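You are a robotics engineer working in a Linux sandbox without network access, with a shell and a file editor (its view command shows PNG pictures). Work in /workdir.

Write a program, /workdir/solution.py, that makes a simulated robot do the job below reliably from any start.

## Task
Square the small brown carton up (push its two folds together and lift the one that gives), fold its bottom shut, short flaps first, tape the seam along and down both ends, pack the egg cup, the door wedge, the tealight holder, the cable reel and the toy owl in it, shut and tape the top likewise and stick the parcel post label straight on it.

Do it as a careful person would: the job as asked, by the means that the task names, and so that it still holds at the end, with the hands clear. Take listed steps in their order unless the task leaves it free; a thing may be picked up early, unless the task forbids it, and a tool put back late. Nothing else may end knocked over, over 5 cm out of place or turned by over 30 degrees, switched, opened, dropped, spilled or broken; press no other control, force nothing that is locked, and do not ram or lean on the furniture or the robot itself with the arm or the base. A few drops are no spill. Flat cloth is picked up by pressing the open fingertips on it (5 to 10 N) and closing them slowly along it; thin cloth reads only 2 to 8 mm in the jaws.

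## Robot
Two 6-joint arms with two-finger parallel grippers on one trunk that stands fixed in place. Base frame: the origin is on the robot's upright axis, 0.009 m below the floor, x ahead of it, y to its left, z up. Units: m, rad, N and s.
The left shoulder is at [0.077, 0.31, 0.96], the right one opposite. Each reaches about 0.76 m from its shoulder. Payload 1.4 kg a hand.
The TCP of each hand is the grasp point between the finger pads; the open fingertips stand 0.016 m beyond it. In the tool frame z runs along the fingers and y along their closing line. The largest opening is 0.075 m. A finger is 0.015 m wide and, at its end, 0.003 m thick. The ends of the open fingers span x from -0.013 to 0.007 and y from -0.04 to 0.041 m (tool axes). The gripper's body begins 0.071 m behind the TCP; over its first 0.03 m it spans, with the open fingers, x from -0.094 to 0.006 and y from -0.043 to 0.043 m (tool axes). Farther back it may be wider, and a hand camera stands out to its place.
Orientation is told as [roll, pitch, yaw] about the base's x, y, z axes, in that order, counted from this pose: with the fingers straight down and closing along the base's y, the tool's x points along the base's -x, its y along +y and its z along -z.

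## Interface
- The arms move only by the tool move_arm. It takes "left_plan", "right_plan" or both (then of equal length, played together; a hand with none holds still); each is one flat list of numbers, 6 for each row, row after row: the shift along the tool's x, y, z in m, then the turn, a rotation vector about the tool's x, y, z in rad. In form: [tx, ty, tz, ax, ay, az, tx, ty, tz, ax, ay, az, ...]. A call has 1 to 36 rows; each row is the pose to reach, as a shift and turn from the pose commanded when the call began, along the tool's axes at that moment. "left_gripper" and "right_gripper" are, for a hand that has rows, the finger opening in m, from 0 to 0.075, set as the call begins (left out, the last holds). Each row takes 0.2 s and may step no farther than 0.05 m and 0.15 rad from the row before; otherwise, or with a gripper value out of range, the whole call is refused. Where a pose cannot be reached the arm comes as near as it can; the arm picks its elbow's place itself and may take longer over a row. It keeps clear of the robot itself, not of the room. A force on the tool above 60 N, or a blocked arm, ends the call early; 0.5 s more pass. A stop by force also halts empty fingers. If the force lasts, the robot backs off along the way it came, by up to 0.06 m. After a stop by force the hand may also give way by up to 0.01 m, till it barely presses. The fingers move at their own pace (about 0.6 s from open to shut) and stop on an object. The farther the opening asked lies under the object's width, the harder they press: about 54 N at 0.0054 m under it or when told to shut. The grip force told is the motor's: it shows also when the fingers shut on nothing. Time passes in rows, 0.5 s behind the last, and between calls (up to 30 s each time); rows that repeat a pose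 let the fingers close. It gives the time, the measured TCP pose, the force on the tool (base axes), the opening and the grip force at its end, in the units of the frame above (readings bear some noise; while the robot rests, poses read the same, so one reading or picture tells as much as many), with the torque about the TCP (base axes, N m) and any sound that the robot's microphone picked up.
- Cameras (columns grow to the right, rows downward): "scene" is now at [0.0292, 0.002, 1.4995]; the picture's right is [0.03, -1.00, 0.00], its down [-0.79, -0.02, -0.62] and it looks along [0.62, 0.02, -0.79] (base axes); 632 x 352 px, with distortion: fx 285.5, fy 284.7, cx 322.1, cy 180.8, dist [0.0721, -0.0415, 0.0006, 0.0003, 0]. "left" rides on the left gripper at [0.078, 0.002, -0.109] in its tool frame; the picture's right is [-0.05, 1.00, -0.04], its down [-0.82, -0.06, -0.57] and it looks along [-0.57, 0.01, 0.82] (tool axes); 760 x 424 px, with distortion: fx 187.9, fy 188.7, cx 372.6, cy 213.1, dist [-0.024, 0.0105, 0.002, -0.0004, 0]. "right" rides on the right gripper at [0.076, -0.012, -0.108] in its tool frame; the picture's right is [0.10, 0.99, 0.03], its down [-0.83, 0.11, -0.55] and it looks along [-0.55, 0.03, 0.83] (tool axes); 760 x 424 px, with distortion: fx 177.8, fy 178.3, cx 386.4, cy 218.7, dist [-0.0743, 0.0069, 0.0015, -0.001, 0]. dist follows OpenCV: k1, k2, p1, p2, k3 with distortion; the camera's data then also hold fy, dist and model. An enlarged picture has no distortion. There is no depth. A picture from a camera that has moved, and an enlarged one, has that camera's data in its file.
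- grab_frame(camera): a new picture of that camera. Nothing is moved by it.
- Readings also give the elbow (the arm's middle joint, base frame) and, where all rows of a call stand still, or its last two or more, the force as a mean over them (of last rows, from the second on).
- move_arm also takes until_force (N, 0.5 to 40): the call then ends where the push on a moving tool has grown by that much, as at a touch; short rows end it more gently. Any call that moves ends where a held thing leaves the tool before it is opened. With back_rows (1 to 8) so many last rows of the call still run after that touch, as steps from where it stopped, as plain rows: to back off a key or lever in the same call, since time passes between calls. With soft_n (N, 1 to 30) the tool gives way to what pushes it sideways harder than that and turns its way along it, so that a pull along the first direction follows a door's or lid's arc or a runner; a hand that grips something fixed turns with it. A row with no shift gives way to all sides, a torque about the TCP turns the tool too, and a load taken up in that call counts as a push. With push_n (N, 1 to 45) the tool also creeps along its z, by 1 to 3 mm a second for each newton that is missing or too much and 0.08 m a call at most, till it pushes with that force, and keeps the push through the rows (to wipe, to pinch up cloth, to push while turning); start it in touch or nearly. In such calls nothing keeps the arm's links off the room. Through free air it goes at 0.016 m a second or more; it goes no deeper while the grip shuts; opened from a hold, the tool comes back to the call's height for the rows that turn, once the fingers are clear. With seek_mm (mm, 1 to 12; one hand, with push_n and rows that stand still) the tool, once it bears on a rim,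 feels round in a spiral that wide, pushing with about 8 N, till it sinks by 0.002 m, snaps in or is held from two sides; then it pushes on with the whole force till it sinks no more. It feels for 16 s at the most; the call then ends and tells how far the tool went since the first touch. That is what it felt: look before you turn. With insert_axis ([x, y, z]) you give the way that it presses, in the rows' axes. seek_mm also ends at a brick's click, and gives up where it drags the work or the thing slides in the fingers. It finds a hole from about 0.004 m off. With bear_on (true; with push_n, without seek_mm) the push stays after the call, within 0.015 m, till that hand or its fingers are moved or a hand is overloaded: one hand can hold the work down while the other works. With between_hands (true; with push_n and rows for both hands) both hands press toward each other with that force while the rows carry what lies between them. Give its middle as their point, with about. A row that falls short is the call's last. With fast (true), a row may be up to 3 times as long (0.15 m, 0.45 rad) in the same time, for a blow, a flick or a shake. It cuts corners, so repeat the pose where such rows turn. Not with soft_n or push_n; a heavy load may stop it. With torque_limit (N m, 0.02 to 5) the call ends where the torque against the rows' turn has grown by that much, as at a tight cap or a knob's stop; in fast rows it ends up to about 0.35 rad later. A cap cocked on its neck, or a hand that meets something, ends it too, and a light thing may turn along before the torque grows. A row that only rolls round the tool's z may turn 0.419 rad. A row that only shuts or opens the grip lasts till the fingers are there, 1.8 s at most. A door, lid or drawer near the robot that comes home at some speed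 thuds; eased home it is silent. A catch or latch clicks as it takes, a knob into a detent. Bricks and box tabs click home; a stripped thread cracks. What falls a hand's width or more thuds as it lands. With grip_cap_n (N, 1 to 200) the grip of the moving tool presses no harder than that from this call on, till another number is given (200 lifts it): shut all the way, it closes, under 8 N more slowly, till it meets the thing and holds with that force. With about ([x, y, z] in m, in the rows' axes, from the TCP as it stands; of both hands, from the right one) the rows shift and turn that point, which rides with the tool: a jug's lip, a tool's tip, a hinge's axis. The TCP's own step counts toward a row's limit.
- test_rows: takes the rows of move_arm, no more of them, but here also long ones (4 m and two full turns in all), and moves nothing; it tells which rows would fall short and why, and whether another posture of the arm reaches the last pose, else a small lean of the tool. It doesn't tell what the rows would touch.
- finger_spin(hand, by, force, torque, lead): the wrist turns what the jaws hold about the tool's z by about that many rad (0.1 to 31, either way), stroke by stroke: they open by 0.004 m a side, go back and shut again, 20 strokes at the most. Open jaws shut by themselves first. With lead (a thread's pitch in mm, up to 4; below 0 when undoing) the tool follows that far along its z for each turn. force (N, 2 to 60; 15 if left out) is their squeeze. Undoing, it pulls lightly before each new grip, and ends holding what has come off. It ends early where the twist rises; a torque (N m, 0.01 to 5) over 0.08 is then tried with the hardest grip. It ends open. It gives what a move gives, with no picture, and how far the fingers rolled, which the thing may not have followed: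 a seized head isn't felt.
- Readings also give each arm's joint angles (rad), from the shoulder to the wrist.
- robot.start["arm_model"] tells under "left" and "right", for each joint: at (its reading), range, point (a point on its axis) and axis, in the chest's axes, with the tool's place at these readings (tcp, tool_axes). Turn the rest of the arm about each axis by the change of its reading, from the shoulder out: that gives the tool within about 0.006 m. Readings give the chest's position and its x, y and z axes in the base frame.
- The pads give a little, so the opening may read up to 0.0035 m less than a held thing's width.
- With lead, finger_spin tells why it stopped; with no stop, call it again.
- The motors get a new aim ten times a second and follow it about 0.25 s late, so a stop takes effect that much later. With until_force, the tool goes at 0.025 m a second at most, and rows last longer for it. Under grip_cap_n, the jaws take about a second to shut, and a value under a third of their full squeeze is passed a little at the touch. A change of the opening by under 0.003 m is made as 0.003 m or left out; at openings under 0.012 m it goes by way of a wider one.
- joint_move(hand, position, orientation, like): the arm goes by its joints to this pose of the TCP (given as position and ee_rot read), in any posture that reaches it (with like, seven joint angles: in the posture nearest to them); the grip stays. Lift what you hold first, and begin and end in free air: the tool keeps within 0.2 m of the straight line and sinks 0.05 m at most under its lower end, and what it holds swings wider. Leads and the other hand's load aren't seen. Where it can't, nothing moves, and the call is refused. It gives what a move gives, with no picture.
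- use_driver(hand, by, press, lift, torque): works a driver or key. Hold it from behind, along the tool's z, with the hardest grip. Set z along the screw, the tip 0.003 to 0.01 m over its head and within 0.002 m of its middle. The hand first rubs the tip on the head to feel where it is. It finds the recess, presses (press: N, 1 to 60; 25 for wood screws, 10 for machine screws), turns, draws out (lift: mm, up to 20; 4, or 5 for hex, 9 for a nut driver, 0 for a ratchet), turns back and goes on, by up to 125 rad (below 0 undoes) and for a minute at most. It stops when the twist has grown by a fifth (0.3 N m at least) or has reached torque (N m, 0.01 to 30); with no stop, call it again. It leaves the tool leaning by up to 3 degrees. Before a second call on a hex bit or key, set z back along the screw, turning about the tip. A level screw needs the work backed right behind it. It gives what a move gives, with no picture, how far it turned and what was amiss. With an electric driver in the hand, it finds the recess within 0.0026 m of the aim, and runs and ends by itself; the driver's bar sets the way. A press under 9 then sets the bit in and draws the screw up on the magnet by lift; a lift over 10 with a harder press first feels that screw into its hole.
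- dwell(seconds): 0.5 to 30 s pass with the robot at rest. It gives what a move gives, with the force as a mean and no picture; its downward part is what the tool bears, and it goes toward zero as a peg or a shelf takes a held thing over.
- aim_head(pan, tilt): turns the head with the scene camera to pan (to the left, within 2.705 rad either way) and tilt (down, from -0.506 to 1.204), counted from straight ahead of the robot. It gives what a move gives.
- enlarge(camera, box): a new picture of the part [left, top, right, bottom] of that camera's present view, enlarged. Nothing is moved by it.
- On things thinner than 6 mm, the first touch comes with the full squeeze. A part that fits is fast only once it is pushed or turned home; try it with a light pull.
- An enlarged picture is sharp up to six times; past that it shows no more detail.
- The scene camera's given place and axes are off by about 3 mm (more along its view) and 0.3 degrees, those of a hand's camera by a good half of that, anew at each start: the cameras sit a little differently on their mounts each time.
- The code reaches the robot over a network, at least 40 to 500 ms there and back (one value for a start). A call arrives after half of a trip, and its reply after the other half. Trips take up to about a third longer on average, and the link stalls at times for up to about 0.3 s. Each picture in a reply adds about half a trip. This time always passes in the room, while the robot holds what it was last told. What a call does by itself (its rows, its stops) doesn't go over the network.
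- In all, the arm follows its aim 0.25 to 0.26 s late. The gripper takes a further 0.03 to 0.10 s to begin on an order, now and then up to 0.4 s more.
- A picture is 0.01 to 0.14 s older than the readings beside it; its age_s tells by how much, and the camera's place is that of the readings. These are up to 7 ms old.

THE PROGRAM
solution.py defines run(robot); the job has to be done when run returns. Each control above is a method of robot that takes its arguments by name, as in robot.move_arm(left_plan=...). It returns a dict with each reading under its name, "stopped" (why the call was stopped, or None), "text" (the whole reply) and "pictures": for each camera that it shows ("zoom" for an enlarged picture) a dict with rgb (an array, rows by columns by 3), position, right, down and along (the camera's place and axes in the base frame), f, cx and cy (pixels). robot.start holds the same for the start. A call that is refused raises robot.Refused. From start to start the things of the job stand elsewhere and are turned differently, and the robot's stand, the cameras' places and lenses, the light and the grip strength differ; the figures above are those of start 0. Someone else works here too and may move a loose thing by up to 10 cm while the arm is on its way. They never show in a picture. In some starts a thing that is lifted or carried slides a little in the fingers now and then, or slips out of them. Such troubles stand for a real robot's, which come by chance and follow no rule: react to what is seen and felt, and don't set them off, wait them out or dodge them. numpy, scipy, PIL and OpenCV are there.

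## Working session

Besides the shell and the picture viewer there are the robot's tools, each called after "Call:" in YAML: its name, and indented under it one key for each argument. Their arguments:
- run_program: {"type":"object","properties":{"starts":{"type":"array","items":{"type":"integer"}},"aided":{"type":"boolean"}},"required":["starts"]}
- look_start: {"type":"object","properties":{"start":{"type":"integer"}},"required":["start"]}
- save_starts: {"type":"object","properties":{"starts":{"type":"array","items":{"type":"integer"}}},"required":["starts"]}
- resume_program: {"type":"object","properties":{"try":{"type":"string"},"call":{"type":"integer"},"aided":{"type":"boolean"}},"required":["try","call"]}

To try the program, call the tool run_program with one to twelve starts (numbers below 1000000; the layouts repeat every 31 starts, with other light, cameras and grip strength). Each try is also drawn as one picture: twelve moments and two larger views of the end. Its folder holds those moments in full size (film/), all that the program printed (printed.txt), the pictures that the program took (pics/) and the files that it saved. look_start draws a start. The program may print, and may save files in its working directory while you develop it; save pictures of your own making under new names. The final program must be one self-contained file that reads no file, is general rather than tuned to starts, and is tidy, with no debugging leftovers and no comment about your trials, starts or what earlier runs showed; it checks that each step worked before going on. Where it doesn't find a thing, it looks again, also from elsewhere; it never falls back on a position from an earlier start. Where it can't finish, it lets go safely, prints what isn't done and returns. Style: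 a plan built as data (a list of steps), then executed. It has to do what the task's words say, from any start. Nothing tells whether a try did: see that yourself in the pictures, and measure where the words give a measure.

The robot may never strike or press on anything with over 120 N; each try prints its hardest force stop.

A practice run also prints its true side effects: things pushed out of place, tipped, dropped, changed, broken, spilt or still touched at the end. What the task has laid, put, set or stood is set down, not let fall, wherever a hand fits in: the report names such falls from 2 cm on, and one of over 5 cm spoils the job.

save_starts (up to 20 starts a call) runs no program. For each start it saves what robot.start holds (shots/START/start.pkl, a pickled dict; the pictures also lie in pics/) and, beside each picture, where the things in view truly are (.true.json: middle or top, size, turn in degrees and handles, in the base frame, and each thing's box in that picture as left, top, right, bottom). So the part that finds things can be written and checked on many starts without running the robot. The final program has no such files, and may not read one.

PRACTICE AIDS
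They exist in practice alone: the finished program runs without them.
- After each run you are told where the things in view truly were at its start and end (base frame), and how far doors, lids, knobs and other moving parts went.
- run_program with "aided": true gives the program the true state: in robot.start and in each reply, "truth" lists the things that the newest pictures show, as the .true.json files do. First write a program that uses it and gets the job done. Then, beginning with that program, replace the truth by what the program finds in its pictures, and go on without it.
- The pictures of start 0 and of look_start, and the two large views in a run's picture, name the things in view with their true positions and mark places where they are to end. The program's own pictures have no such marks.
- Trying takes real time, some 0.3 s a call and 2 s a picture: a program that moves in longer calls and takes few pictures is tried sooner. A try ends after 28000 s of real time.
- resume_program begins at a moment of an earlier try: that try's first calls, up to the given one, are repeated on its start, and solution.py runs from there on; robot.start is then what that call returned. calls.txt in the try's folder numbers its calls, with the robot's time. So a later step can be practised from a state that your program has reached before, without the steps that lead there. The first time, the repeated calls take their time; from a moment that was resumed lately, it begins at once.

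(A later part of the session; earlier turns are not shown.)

```bash
cd /workdir && ls && wc src/*.py && cat mk
```

```text
dry
exp
lg
mk
mont.py
old
pics
runs
shots
solution.py
src
start0
sub.py
tmp
zs
   207   1219  10998 src/bench.py
    34    203   1709 src/carry.py
   108    752   6237 src/dev.py
    51    246   3565 src/fake.py
   305   2086  16199 src/find.py
   115    812   6241 src/fold.py
   182   1034   8477 src/handle.py
     1     20    109 src/head.py
   244   1231   9187 src/kin.py
   106    659   5470 src/label.py
    72    299   2729 src/main.py
   127    823   6896 src/pack.py
   263   1678  13718 src/rig.py
   198   1288   9522 src/see.py
   138   1091   8037 src/square.py
   130    792   6540 src/tape.py
    78    318   4315 src/tools.py
   138    894   6795 src/touch.py
  2497  15445 126744 total
#!/usr/bin/env python3
"""mk [final] [STOP=n] [FAILS=n] [SOFT=a,b] [RESUME=run:call] [EXTRA=exp/x.py] -> solution.py"""
import sys,re
o=dict(a.split('=',1) for a in sys.argv[1:] if '=' in a); final='final' in sys.argv
parts=['head','kin','rig','see','find','touch','bench']+([] if final else ['dev'])+['handle','square','fold','carry','tape','pack','label','main']
out=[]
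for n in parts:
    out.append(''.join(l for l in open(f'/workdir/src/{n}.py') if '# LOCAL' not in l and not(final and '# DEV' in l)).strip('\n')+'\n')
s=out[0]+'\n\n'.join(out[1:])
if not final:
    r=o.get('RESUME'); r=r and (r.split(':')[0],int(r.split(':')[1]))
    if r: s=s.replace('Bench(Rig(robot))','Bench(type("R",(),dict(robot=robot)))')
    s+='\nSTOP,FAILS,SOFT,RESUME=%s,%s,%r,%r\n'%(o.get('STOP',99),o.get('FAILS',99),[x for x in o.get('SOFT','').split(',') if x],r)
    s+='_run=run\ndef run(robot):\n    try: _run(robot)\n    except SystemExit: pass\n    except Exception:\n        import traceback; log(traceback.format_exc()); print("CRASH")\n    robot.aim_head(pan=2.6,tilt=-.5)\n'
    if 'EXTRA' in o: s+=open(o['EXTRA']).read()
open('/workdir/solution.py','w').write(s); compile(s,'solution.py','exec')
```

```bash
cd /workdir && cat src/tape.py
```

```text
from carry import *  # LOCAL

# ---------------------------------------------------------------- taping

ROLLER, ROLLER_RADIUS = vec(0.235, -0.033, 0), 0.0125


def carrying(lean, roll=0, side=-1):
    """The hand on the gun's handle, with its camera toward the roller (side 1) or away from it."""
    return Pose([0.03, 0, -0.006], rot(AHEAD, roll * DEG) @ axes(leaning(AHEAD, lean * DEG), side * AHEAD))


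TAPING = carrying(5, 0, 1)


def take_gun(bench, grasp):
    take_up(bench, 'right', 'tape gun', bench.find_gun, lambda gun: gun * grasp, 0.023, 200)


def move_gun(bench, place):
    gun = bench.find_gun()
    options = {(lean, roll, side): abs(lean - 10) / 100 + abs(roll) / 15 for roll in range(-32, 33, 8)
               for side, leans in ((-1, range(15, 46, 5)), (1, range(-25, 26, 5))) for lean in leans}
    best, _ = choose(bench.rig, 'right', options, lambda *o: [(end * carrying(*o)).moved(z * UP) for end in (gun, place) for z in (0, 0.07)],
                     0.05, None, ('tape gun', 'table', 'arm'))
    take_gun(bench, carrying(*best))
    lay_down(bench, 'right', place * carrying(*best))
    bench.rig.park()
    gun = bench.find_gun()
    require(norm(gun.p - place.p) < 0.025 and gun.angle_to(place) < 10 * DEG, 'the tape gun is not where it was laid')


def gun_place(bench, grasps, left_limit):
    """A place for the gun, right of this limit, where the hand can take it in these grasps; gives its cost too."""
    def place(x, y, yaw):
        return level_pose(x, y, bench.level + GUN_HEIGHT, yaw * DEG)

    def unfit(gun):
        inset = bench.table.local(gun.at([(0.057, 0, 0), (0.129, 0.0265, 0), (0.15, 0, 0)]))[:, :2].min()
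        leftmost = max(box.corners()[:, 1].max() for box in gun_boxes(gun))
        return 20 * shortfall(inset, 0.075) + 10 * shortfall(left_limit - leftmost, 0.09) + abs(bearing(gun.R[:, 0]) + 2) / 10

    options = itertools.product(np.arange(0.28, 0.6, 0.02), np.arange(-0.76, -0.48, 0.02), range(-130, -40, 8))
    best, cost = choose(bench.rig, 'right', {option: unfit(place(*option)) for option in options},
                        lambda *o: [(place(*o) * grasp).moved(z * UP) for grasp in grasps for z in (0, 0.07)],
                        0.05, None, ('tape gun', 'table', 'carton', 'arm'))
    return place(*best), cost


def lay_gun_aside(bench):
    """Clears the flat carton's right fold, if possible with the gun lying ready for taping."""
    bench.squaring_place = squaring_place(bench)
    limit = min(fold.at(right_fold(0))[1] for fold in (left_fold(bench), bench.squaring_place))
    place, cost = gun_place(bench, [TAPING, carrying(15)], limit)
    bench.gun_rest = place if cost < 1.5 else None
    move_gun(bench, bench.gun_rest or gun_place(bench, [carrying(25)], limit)[0])


def lay_gun_ready(bench):
    if bench.gun_rest is None:
        place = gun_place(bench, [TAPING, carrying(15)], bench.packing_spot[1] - 0.12)[0]
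        move_gun(bench, place)
        bench.gun_rest = place


def put_gun_back(bench):
    rig = bench.rig
    rig.obstacles['its place'] = gun_boxes(bench.gun_home)
    spot = bench.free_spot(bench.carton.pose.p, 0.16, 0.11, ['carton'])
    del rig.obstacles['its place']
    set_carton(bench, spot, bearing(bench.carton.pose.R[:, 0]))
    rig.park()
    move_gun(bench, bench.gun_home)


def lay_strip(bench):
    """The left hand holds the flaps shut while the gun rolls up the right end and along the seam, past its middle."""
    rig, lid = bench.rig, bench.carton.lid()
    way = -lid.R[:, 0]
    wall = -Carton.LENGTH / 2 - Carton.BOARD - ROLLER_RADIUS

    def holding(height, force, turn, tilt):
        toward = rot(UP, turn * DEG) @ -way
        return Aim(fingertips(lid.at(-0.085, 0, height), leaning(toward, tilt * DEG), -toward), -force * UP)

    def rolling(along, height, lean, push=0.0, press=0.0):
        axle = np.cross(UP, way)
        x = rot(axle, lean * DEG) @ -UP
        R = np.column_stack([x, np.cross(axle, x), axle])
        gun = Pose(lid.at(-along, 0, height) - R @ ROLLER, R)
        return Aim(gun * TAPING, push * way - press * UP, TAPING.local(ROLLER))

    def roll(*aims):
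        rig.move({'right': list(aims)}, step=0.008, turn=0.06, rest=2)
        state(bench, np.round(lid.local((rig.pose('right') * TAPING.inv()).at(ROLLER)), 4))  # DEV

    hold, _ = choose(rig, 'left', {(turn, tilt): abs(turn) / 60 + abs(tilt - 40) / 50 for turn in (0, 10, 20, 30) for tilt in (35, 45, 55, 65)},
                     lambda *o: [holding(0.075, 0, *o), holding(0, 0, *o)], 0.06, None, ('carton', 'arm'))
    bring(rig, {'left': holding(0.075, 0, *hold), 'right': rolling(wall - 0.025, -0.06, -25)}, {'left': 0.06, 'right': None})
    bench.confirm_carton()
    bench.confirm_load('right')
    stages = [(0.045, 0), (0.03, 10), (0.002, 18), (0.002, 24)] if bench.carton.flaps[1, NEAR] < 80 * DEG else [(0.002, 0), (0.002, 22)]
    rig.move({'left': [holding(*stage, *hold) for stage in stages]}, step=0.01, rest=1)
    state(bench, ('holding', np.round(lid.local(rig.pose('left').at(TIP)), 4)))  # DEV
    require(lid.local(rig.pose('left').at(TIP))[2] < 0.025, 'the flaps do not go down')
    bench.expect(bench.carton.folded(dict.fromkeys(range(4), 90)), bench.carton)
    roll(rolling(wall, -0.06, -25), rolling(wall, -0.06, -25, 4))
    roll(rolling(wall, -0.01, -25, 4), rolling(wall + 0.003, 0.005, -25, 2), rolling(wall + 0.01, 0.02, -20), rolling(-0.104, 0.018, -10))
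    roll(rolling(-0.104, ROLLER_RADIUS, 0), rolling(-0.104, ROLLER_RADIUS, 0, 0, 7), rolling(0.03, ROLLER_RADIUS, 0, 1, 7))
    roll(rolling(0.03, 0.03, -5), rolling(0.01, 0.145, -25))
    rig.move({'left': [holding(0.002, 0, *hold), holding(0.07, 0, *hold)]}, step=0.012)


def tape_end(bench):
    """Tapes the right end and its half of the seam, and looks at the strip through the right hand's camera."""
    rig = bench.rig
    set_carton(bench, bench.spot, ACROSS, 0.035)
    rig.park()
    take_gun(bench, TAPING)
    lay_strip(bench)
    rig.park('left')
    lay_down(bench, 'right', bench.gun_rest * TAPING)
    carton = bench.find_carton()
    lid = carton.lid()
    seam = lid.at([(x, 0, 0) for x in np.linspace(0, 0.1, 6)])
    end = lid.at([(Carton.LENGTH / 2 + Carton.BOARD, 0, -z) for z in (0.015, 0.025, 0.035)])
    view = bench.hand_view('right', np.vstack([seam, end]), unit(lid.R[:, 0] + UP), carton.panels())
    rig.park()
    for name, points in (('seam', seam), ('end', end)):
        require(taped_share(view, bench.level, points, lid.R[:, 1]) > 0.65, 'the tape has not stuck to the ' + name)
```

```bash
cd /workdir && cat src/rig.py src/handle.py
```

```text
from kin import *  # LOCAL

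# ---------------------------------------------------------------- the robot


class View:
    """A picture with its camera."""

    def __init__(self, d):
        self.rgb = np.ascontiguousarray(d['rgb']).astype(np.uint8)
        u, _, vt = np.linalg.svd(np.column_stack([d['right'], d['down'], d['along']]))
        self.pose = Pose(d['position'], u @ vt)
        self.K = np.array([[d['f'], 0, d['cx'] - 0.5], [0, d.get('fy', d['f']), d['cy'] - 0.5], [0, 0, 1.0]])
        self.dist = np.array(d.get('dist', np.zeros(5)), float)
        self.h, self.w = self.rgb.shape[:2]

    def project(self, points, pose=None):
        c = (pose or self.pose).local(points)
        z = np.maximum(c[..., 2], 1e-4)
        x, y = c[..., 0] / z, c[..., 1] / z
        k1, k2, p1, p2, k3 = self.dist
        r2 = np.minimum(x * x + y * y, 6.0)
        g = 1 + r2 * (k1 + r2 * (k2 + r2 * k3))
        xd = x * g + 2 * p1 * x * y + p2 * (r2 + 2 * x * x)
        yd = y * g + p1 * (r2 + 2 * y * y) + 2 * p2 * x * y
        return np.stack([self.K[0, 0] * xd + self.K[0, 2], self.K[1, 1] * yd + self.K[1, 2]], -1)

    def shows(self, points, rim=4):
        uv = self.project(points)
        return (self.pose.local(points)[..., 2] > 0.02) & np.all((uv > rim) & (uv < [self.w - rim, self.h - rim]), -1)

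    def rays(self, pixels):
        pixels = np.asarray(pixels, float)
        n = cv2.undistortPointsIter(pixels.reshape(-1, 1, 2), self.K, self.dist, None, None,
                                    (cv2.TERM_CRITERIA_COUNT, 30, 0)).reshape(-1, 2)
        return (np.c_[n, np.ones(len(n))] @ self.pose.R.T).reshape(pixels.shape[:-1] + (3,))

    def on_level(self, pixels, z):
        d = self.rays(pixels)
        return self.pose.p + d * ((z - self.pose.p[2]) / d[..., 2])[..., None]


class Aim(Pose):
    """A pose of the tool, with the force that it is to exert at a point given in its own axes."""

    def __init__(self, pose, force=None, point=None):
        super().__init__(pose.p, pose.R)
        self.force = np.array(getattr(pose, 'force', (0, 0, 0)) if force is None else force, float)
        self.point = np.array(getattr(pose, 'point', (0, 0, 0.013)) if point is None else point, float)

    def toward(self, other, share):
        return Aim(super().toward(other, share), self.force + share * (other.force - self.force), other.point)


PARK = {'left': Pose([0.10, 0.52, 1.0], from_rpy([0, 0, 1.3])), 'right': Pose([0.10, -0.52, 1.0], from_rpy([0, 0, -1.3]))}


class Rig:
    """The robot's controls, in true poses of the base frame."""

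    def __init__(self, robot):
        self.robot = robot
        self.now = robot.start
        self.arm = {h: Arm(h) for h in HANDS}
        self.offset = {h: np.zeros(6) for h in HANDS}
        self.lens = {h: Pose(np.zeros(3)) for h in HANDS}
        self.payload = {h: (0.0, np.zeros(3)) for h in HANDS}
        self.held = {h: None for h in HANDS}
        self.berth, self.whim, self.random = 0.025, 0.0, np.random.default_rng(0)
        self.obstacles = {'stand': [Box(Pose([0.045, 0, 0.6]), (0.115, 0.41, 0.295)),
                                    Box(Pose([-0.04, 0, 1.2]), (0.05, 0.05, 0.4))]}
        self.sent = {h: self.reading(h) for h in HANDS}
        self.aim = {h: Aim(self.pose(h)) for h in HANDS}
        self.camera = {h: View(self.now['pictures'][h]) for h in HANDS}
        for hand, view in self.camera.items():
            view.mount = self.reading(hand).inv() * view.pose

    def reading(self, hand):
        return Pose(self.now[hand + '_position'], from_rpy(self.now[hand + '_ee_rot']))

    def read_joints(self, hand):
        return self.arm[hand].joints(self.now[hand + '_joint angles'])

    def joints(self, hand):
        return self.read_joints(hand) + self.offset[hand]

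    def pose(self, hand):
        return self.arm[hand].forward(self.joints(hand))

    def width(self, hand):
        return self.now[hand + '_gripper_width']

    def force(self, hand):
        """What the tool exerts at its aim's point, reckoned from how far the soft joints have given way."""
        arm, q, (weight, middle) = self.arm[hand], self.joints(hand), self.payload[hand]
        sent = arm.inverse([self.sent[hand].moved(arm.shift)])[0][0] + self.offset[hand]
        torques = (sent - q) * arm.STIFFNESS - arm.torques(q, weight * UP, middle)
        levers = np.column_stack([arm.torques(q, way, self.aim[hand].point) for way in np.eye(3)])
        return np.linalg.lstsq(levers / arm.FRICTION[:, None], torques / arm.FRICTION, rcond=None)[0]

    def call(self, name, **arguments):
        try:
            reply = getattr(self.robot, name)(**arguments)
        except self.robot.Refused as refusal:
            raise Failed('%s was refused: %s' % (name, refusal)) from None
        if 'left_position' in reply:
            self.now = reply
        return reply

    def look(self, camera, box=None):
        """A new picture, or an enlarged part of it."""
        if box is None:
            view = View(self.call('grab_frame', camera=camera)['pictures'][camera])
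        else:
            view = View(self.call('enlarge', camera=camera, box=[int(round(b)) for b in box])['pictures']['zoom'])
        if camera in HANDS:
            view.mount = self.reading(camera).inv() * view.pose
            view.pose = self.pose(camera) * self.lens[camera] * view.mount
        view.arms = tuple(np.concatenate(part) for part in zip(*(self.balls(h) for h in HANDS)))
        return view

    def balls(self, hand, q=None, opening=None):
        return self.arm[hand].balls(self.joints(hand) if q is None else q,
                                    self.width(hand) if opening is None else opening, self.held[hand])

    def room(self, hand, q, opening=None, ignore=()):
        """For each of these postures, how far the arm stays from the obstacles, the other arm and itself."""
        middles, radii = self.balls(hand, q, opening)
        boxes = [box for name, boxes in self.obstacles.items() if name not in ignore for box in boxes]
        things = np.delete(np.min([box.distance(middles) for box in boxes], 0) - radii, Arm.SHOULDER, 1)
        own = norm(middles[:, Arm.OUTRIGGERS, None] - middles[:, None, Arm.UPPER]) - radii[Arm.OUTRIGGERS, None] - radii[Arm.UPPER]
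        room = np.minimum(things.min(1), own.min((1, 2)) + 0.02)
        return room if 'arm' in ignore else np.minimum(room, self.apart((middles, radii), self.balls(OTHER[hand])))

    def apart(self, mine, theirs):
        """The gap between the arms' balls, less the berth that the robot insists on round its links."""
        a, b = (np.r_[radii[:18] - 0.01, radii[18:-9], radii[-9:] + self.berth] for _, radii in (mine, theirs))
        return ((norm(mine[0][:, :, None] - theirs[0]) - b).min(-1) - a).min(-1)

    def route(self, hand, start, goal, opening=None, margin=0.02):
        """Postures that lead from start to goal clear of everything: two random trees, then short cuts."""
        ends = np.array([start, goal])
        at_ends = np.minimum(self.room(hand, ends, opening) - 0.002, margin)
        weights = vec(1, 1, 1, 0.6, 0.6, 0.4)

        def line(a, b):
            return np.linspace(a, b, 2 + int(np.abs((b - a) * weights).sum() / 0.06))

        def clear(a, b):
            q = line(a, b)
            need = (at_ends + 0.04 * norm((q[:, None] - ends) * weights)).min(1)
            return np.all(self.room(hand, q, opening) >= np.minimum(need, margin))

        random = self.random
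        low, high = np.maximum(Arm.LOW + [0, .3, .5, .1, .1, .1], ends.min(0) - 0.9), np.minimum(Arm.HIGH - .1, ends.max(0) + 0.9)
        trees, way = ([[start]], [[goal]]), [start, goal] if clear(start, goal) else None
        for attempt in range(0 if way else 1500):
            mine, theirs = trees if attempt % 2 else trees[::-1]
            target = low + (high - low) * random.random(6)
            branch = min(mine, key=lambda b: norm((b[-1] - target) * weights))
            new = branch[-1] + (target - branch[-1]) * min(1, random.uniform(0.1, 0.6) / norm((target - branch[-1]) * weights))
            if clear(branch[-1], new):
                mine.append(branch + [new])
                facing = min(theirs, key=lambda b: norm((b[-1] - new) * weights))
                if clear(new, facing[-1]):
                    way = (mine[-1] + facing[::-1])[::1 if attempt % 2 else -1]
                    break
        if way is None:
            raise Failed('the %s arm finds no free way' % hand)
        for _ in range(40 if len(way) > 2 else 0):
            i, j = sorted(random.choice(len(way) - 1, 2, replace=False))
            a, b = (way[k] + random.random() * (way[k + 1] - way[k]) for k in (i, j))
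            if clear(a, b):
                way[i + 1:j + 1] = [a, b]
        return np.vstack([np.linspace(a, b, 2 + int(np.abs(b - a).max() / 0.1))[1:] for a, b in zip(way, way[1:])])

    def travel(self, hand, goal, opening=None):
        """Goes through free air to a pose, and sets the fingers on the way."""
        arm = self.arm[hand]
        goal = arm.reachable(goal)
        q = arm.inverse([self.aim[hand], goal])[0]
        way = self.route(hand, q[0], q[1], max(self.width(hand), opening or 0))
        path = [arm.forward(posture) for posture in way[:-1]] + [goal]
        self.move({hand: path}, None if opening is None else {hand: opening}, step=0.048, turn=0.14, rest=1)

    def commands(self, hand, aims):
        """The poses to send so that the soft joints come to rest at these aims."""
        arm = self.arm[hand]
        q = arm.inverse(aims)[0]
        weight, middle = self.payload[hand]
        torques = arm.torques(q, np.array([a.force for a in aims]), np.array([a.point for a in aims]))
        torques += arm.torques(q, weight * UP, middle)
        q = q - self.offset[hand] + torques / arm.STIFFNESS
        q = np.clip(q, arm.LOW + [.01, .01, .3, .01, .01, .01], arm.HIGH - 0.01)
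        return [Pose(p - arm.shift, R) for p, R in zip(*arm.chain(q)[:2])]

    def jump(self, hand, pose):
        """Goes to a pose by the joints; this also tells exactly what the arm was last sent."""
        sent = self.commands(hand, [Aim(pose)])[0]
        self.call('joint_move', hand=hand, position=sent.p.tolist(), orientation=to_rpy(sent.R).tolist())
        self.sent[hand], self.aim[hand] = sent, Aim(pose)

    def move(self, paths, grips=None, step=0.03, turn=0.12, rest=0, **options):
        """Plays the hands' lists of aims together."""
        paths = {h: [Aim(a) for a in (p if isinstance(p, list) else [p])] for h, p in paths.items()}
        rows = {h: [] for h in paths}
        last = {h: self.aim[h] for h in paths}
        for i in range(max(len(p) for p in paths.values())):
            goal = {h: p[min(i, len(p) - 1)] for h, p in paths.items()}
            for h, part in self.divide(last, goal, step, turn).items():
                rows[h] += part
            last = goal
        for h, aims in rows.items():
            for i in np.flatnonzero(self.arm[h].inverse(aims)[1] < 0):
                aims[i] = Aim(self.arm[h].reachable(aims[i]), aims[i].force, aims[i].point)
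            last[h], rows[h] = aims[-1], self.commands(h, aims)
        sends = {h: [self.sent[h]] for h in paths}
        for goal in zip(*rows.values()):
            for h, part in self.divide({h: sends[h][-1] for h in paths}, dict(zip(rows, goal)), 0.048, 0.14).items():
                sends[h] += part
        sends = {h: s[1:] + s[-1:] * rest for h, s in sends.items()}
        for first in range(0, len(sends[h]), 36):
            arguments = dict(options)
            for h in paths:
                steps = [self.sent[h].inv() * s for s in sends[h][first:first + 36]]
                arguments[h + '_plan'] = [float(v) for s in steps for v in (*s.p, *rlog(s.R))]
                if grips and h in grips and first == 0:
                    arguments[h + '_gripper'] = float(grips[h])
            reply = self.call('move_arm', **arguments)
            stopped = reply['stopped'] or ('out of reach' if 'out of reach' in reply['text'] else None)
            self.berth += 0.01 * ('would meet' in reply['text'] and 'body' not in reply['text'])
            for h in paths:
                self.sent[h] = self.reading(h) if stopped else sends[h][first:first + 36][-1]
                self.aim[h] = Aim(self.pose(h)) if stopped else last[h]
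            if stopped:
                raise Failed('the move was stopped: %s' % stopped)

    @staticmethod
    def divide(starts, goals, step, turn):
        """Equally many rows for each hand, none longer than this step and turn."""
        n = max(max(norm(goals[h].p - starts[h].p) / step, starts[h].angle_to(goals[h]) / turn,
                    norm(Aim(goals[h]).force - Aim(starts[h]).force) / 2.5) for h in goals)
        n = max(1, math.ceil(n - 1e-6))
        return {h: [starts[h].toward(goals[h], (k + 1) / n) for k in range(n)] for h in goals}

    def true_up(self, hand):
        """Makes up for what the joints' friction has left the tool short of its aim."""
        aim = self.aim[hand]
        self.move({hand: Aim(aim.moved(np.clip(aim.p - self.pose(hand).p, -0.012, 0.012)), aim.force, aim.point)}, rest=1)
        self.aim[hand] = aim

    def grip(self, hand, width, rows=4, **options):
        self.move({hand: [self.aim[hand]] * rows}, {hand: width}, **options)

    def wait(self, seconds):
        calls = math.ceil(seconds / 30)
        for _ in range(calls):
            self.call('dwell', seconds=max(0.5, seconds / calls))

    def park(self, *hands):
        for hand in hands or [h for h in HANDS if self.held[h] is None]:
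            if norm(self.aim[hand].p - PARK[hand].p) > 0.02:
                self.travel(hand, PARK[hand])
from bench import *  # LOCAL

# ---------------------------------------------------------------- moving the carton

ACROSS = -90 * DEG
PINCHES = [(slant, side) for slant in range(-50, 51, 10) for side in (1, -1) if slant * side <= 20]


def bring(rig, goals, openings=None):
    """Takes the hands to these poses, one after the other; a hand that is in the way makes room and comes second."""
    def go(hand):
        rig.travel(hand, goals[hand], openings[hand] if openings else 0.0)

    first, *second = goals
    q = rig.arm[first].inverse([goals[first]])[0]
    if second and rig.room(first, q)[0] < min(0.03, rig.room(first, q, None, ['arm'])[0]):
        rig.park(*second)
    go(first)
    for hand in second:
        try:
            go(hand)
        except Failed:
            rig.park(first)
            go(hand)
            go(first)


def take_hold(bench, ways):
    """Comes to the first touch of each hand."""
    bring(bench.rig, {h: eased(way[0], 0.022) for h, way in ways.items()})
    bench.confirm_carton()
    bench.rig.move({h: [eased(way[0]), way[0]] for h, way in ways.items()}, step=0.012, turn=0.09, rest=1)


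def let_off(rig, ways, gap=0.025):
    rig.move({h: [eased(way[-1]), eased(way[-1], gap)] for h, way in ways.items()}, step=0.012)


def shove(bench, spot, turn):
    """Slides and turns the standing carton on the table, between a fingertip on each of two walls."""
    rig, carton = bench.rig, bench.carton
    shift = np.r_[spot[:2] - carton.pose.p[:2], 0]
    shares = np.linspace(0, 1, 2 + int(max(abs(turn) / (18 * DEG), norm(shift) / 0.06)))
    cartons = [carton.at(carton.pose.turned(UP, s * turn).moved(s * shift)) for s in shares]
    halfway = carton.at(carton.pose.turned(UP, turn / 2))
    left = min(range(4), key=lambda side: halfway.on_wall(side, 1)[1][1])
    touches = {h: [Touch(*c.on_wall(side, 5, 0.025)) for c in cartons] for h, side in zip(HANDS, (left, left ^ 1))}
    ways = steer(rig, touches, [c.panels() for c in cartons])
    take_hold(bench, ways)
    bench.expect(cartons[-1])
    rig.move(ways, step=0.012, turn=0.09, rest=2)
    let_off(rig, ways)
    bench.find_carton()


def lead_by_flap(bench, options, poses, result, scenes=None):
    """One hand leads the carton by a flap. Of poses(*option), the first leads to the pinch and the last two away from it."""
    rig = bench.rig
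    picks = {h: choose(rig, h, options, poses, 0.003, scenes, ('carton', 'arm')) for h in HANDS}
    hand = min(picks, key=lambda h: picks[h][1])
    way = poses(*picks[hand][0])
    log('choose lead', hand, np.round(picks[hand][0], 3).tolist(), '%.2f' % picks[hand][1])  # DEV
    rig.park(OTHER[hand])
    rig.travel(hand, way[0], 0.05)
    bench.confirm_carton()
    bench.expect(result, bench.carton)
    rig.move({hand: way[1]}, step=0.015, rest=1)
    rig.grip(hand, 0, 6, grip_cap_n=25)
    try:
        rig.move({hand: way[2:-2]}, step=0.012, turn=0.08, rest=2)
        state(bench, rig.width(hand))  # DEV
    finally:
        rig.grip(hand, 0.05)
    rig.move({hand: way[-2]}, step=0.008, rest=2)
    rig.move({hand: way[-1]}, step=0.015)
    rig.park()
    bench.find_carton()


def draw(bench, spot, turn):
    """Slides and turns the carton by a flap; as long as both its ends are open, a squeeze would flatten it again."""
    carton = bench.carton
    goal = carton.at(carton.pose.turned(UP, turn).moved(np.r_[spot[:2] - carton.pose.p[:2], 0]))

    def poses(flap, slant, side):
        along = carton.wall(flap).R[:, 0]
        start = Pose(carton.on_flap(flap, 0)[0], axes(leaning(along, slant * DEG), side * along))
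        end = goal.pose * carton.pose.inv() * start
        return [start.moved(0.055 * UP), start, end, end, end.moved(0.055 * UP)]

    lead_by_flap(bench, {(flap, slant, side): abs(slant) / 100 + 5 * abs(carton.flaps[1, flap])
                         for flap in range(4) for slant, side in PINCHES}, poses, goal)


def set_carton(bench, spot, yaw=ACROSS, slack=0.02):
    """Brings the carton to this spot and turn by the shorter way."""
    for _ in range(5):
        pose = bench.carton.pose
        turn = wrap(yaw - bearing(pose.R[:, 0]), math.pi)
        if norm(spot[:2] - pose.p[:2]) < slack and abs(turn) < 5.5 * slack:
            return
        (shove if bench.carton.flaps.max() > 70 * DEG else draw)(bench, spot, turn)
        slack *= 1.2
    raise Failed('the carton does not stay where it is put')


def half_turn(bench):
    """Turns the carton till its taped end, passing on the robot's side, is on the left."""
    bench.find_carton()
    for _ in range(5):
        lid = bench.carton.lid()
        taped = max((1, -1), key=lambda end: taped_share(bench.view, bench.level, lid.at(np.outer((.05, .065, .08, .095), end * AHEAD)), lid.R[:, 1]))
        to_go = (bearing(taped * lid.R[:, 0]) / DEG - 30) % 360 - 60
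        if to_go < 60:
            return set_carton(bench, bench.spot)
        shove(bench, bench.spot, ((135 if to_go > 150 else 45) - to_go) * DEG)
        bench.rig.park()
        bench.find_carton()
    raise Failed('the carton does not turn')


def lay_over(bench, spot):
    """Lifts the standing carton by a fingertip on each end wall, near the robot's side, so that its weight lays it over."""
    rig, carton = bench.rig, bench.carton
    axis, pivot = heading(bearing(carton.pose.R[:, 0])), vec(0, -0.052, -0.003)
    poses = []
    for share, angle, rise in ((0, 0, 0), (0.2, 12, 0.035), (0.5, 45, 0.07), (0.8, 80, 0.08), (0.9, 90, 0.04), (1, 90, 0.004)):
        turned = carton.pose.turned(axis, -angle * DEG, carton.pose.at(pivot))
        poses.append(turned.moved(np.r_[share * (spot[:2] - carton.pose.at(pivot)[:2]), rise]))
    touches = {hand: [Touch(pose.at(pivot - side * (Carton.LENGTH / 2 + Carton.BOARD) * AHEAD), 8.5 * side * axis)
                      for pose in poses] for hand, side in zip(HANDS, (1, -1))}
    ways = steer(rig, touches, [carton.at(pose).panels() for pose in poses])
    take_hold(bench, ways)
    bench.expect(carton.at(poses[-1]).resting(bench.level), carton)
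    for k in range(1, len(poses)):
        rig.move({h: ways[h][k] for h in HANDS}, step=0.008, turn=0.08, rest=1)
        state(bench, (k, [np.round((rig.pose(h).p - rig.aim[h].p) * 1000) for h in HANDS]))  # DEV
    let_off(rig, ways)
    bench.find_carton()


def stand_up(bench, spot):
    """Pinches the lying carton's upper flap on the robot's side and raises that end till the carton stands."""
    carton = bench.carton
    axis = heading(bearing(carton.pose.R[:, 0]))
    ahead = np.cross(UP, axis)
    pinch = carton.pose.local(carton.pose.p - 0.108 * ahead + (Carton.WIDTH + Carton.BOARD) / 2 * UP)
    shift = np.r_[vec(max(spot[0] - 0.02, 0.385), spot[1]) - carton.pose.p[:2], 0]

    def raised(angle, lift=0.0):
        pose = carton.pose.turned(axis, -angle * DEG).moved(min(1, angle / 55) * shift - 0.06 * math.sin(2 * angle * DEG) * ahead)
        return carton.at(pose).resting(bench.level + lift)

    stages = {angle: raised(angle, 0.012 * (0 < angle < 90)).pose for angle in (0, 12, 25, 45, 60, 65, 70, 80, 90)}

    def poses(first, last, slant, side):
        def pinching(angle, pitch):
            along = rot(axis, -pitch * DEG) @ ahead
            return Pose(stages[angle].at(pinch), axes(math.cos(slant * DEG) * along + math.sin(slant * DEG) * axis, side * axis))

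        start, end = pinching(0, first), pinching(90, last).moved(0.02 * ahead)
        return [start.moved(-0.047 * ahead + first * 5e-4 * (ahead + UP)), start, pinching(first, first), pinching(45, 45), pinching(last, last),
                pinching(last, last).moved(-0.012 * UP), end, end.moved(0.05 * UP)]

    lead_by_flap(bench, {(first, last, slant, side): (first + 90 - last) / 100 + abs(slant) / 200
                         for first in (0, 12, 25) for last in (60, 65, 70, 80) for slant, side in PINCHES}, poses, raised(90))
    require(abs(bench.carton.pose.R[2, 2]) > 0.9, 'the carton does not stand')


def stand_bottom_up(bench):
    if abs(bench.carton.pose.R[2, 2]) < 0.9:
        stand_up(bench, bench.spot)


def turn_over(bench):
    if bench.carton.pose.R[2, 2] > 0.9 and bench.carton.flaps[1, FAR] > 45 * DEG:
        set_carton(bench, bench.spot, ACROSS, 0.03)
        lay_over(bench, vec(max(0.44, bench.spot[0]), bench.spot[1] - 0.06))
    if abs(bench.carton.pose.R[2, 2]) < 0.9:
        stand_up(bench, bench.packing_spot)
    if bench.carton.flaps[1, FAR] > 45 * DEG:
        raise Failed('the carton has not turned over')
```

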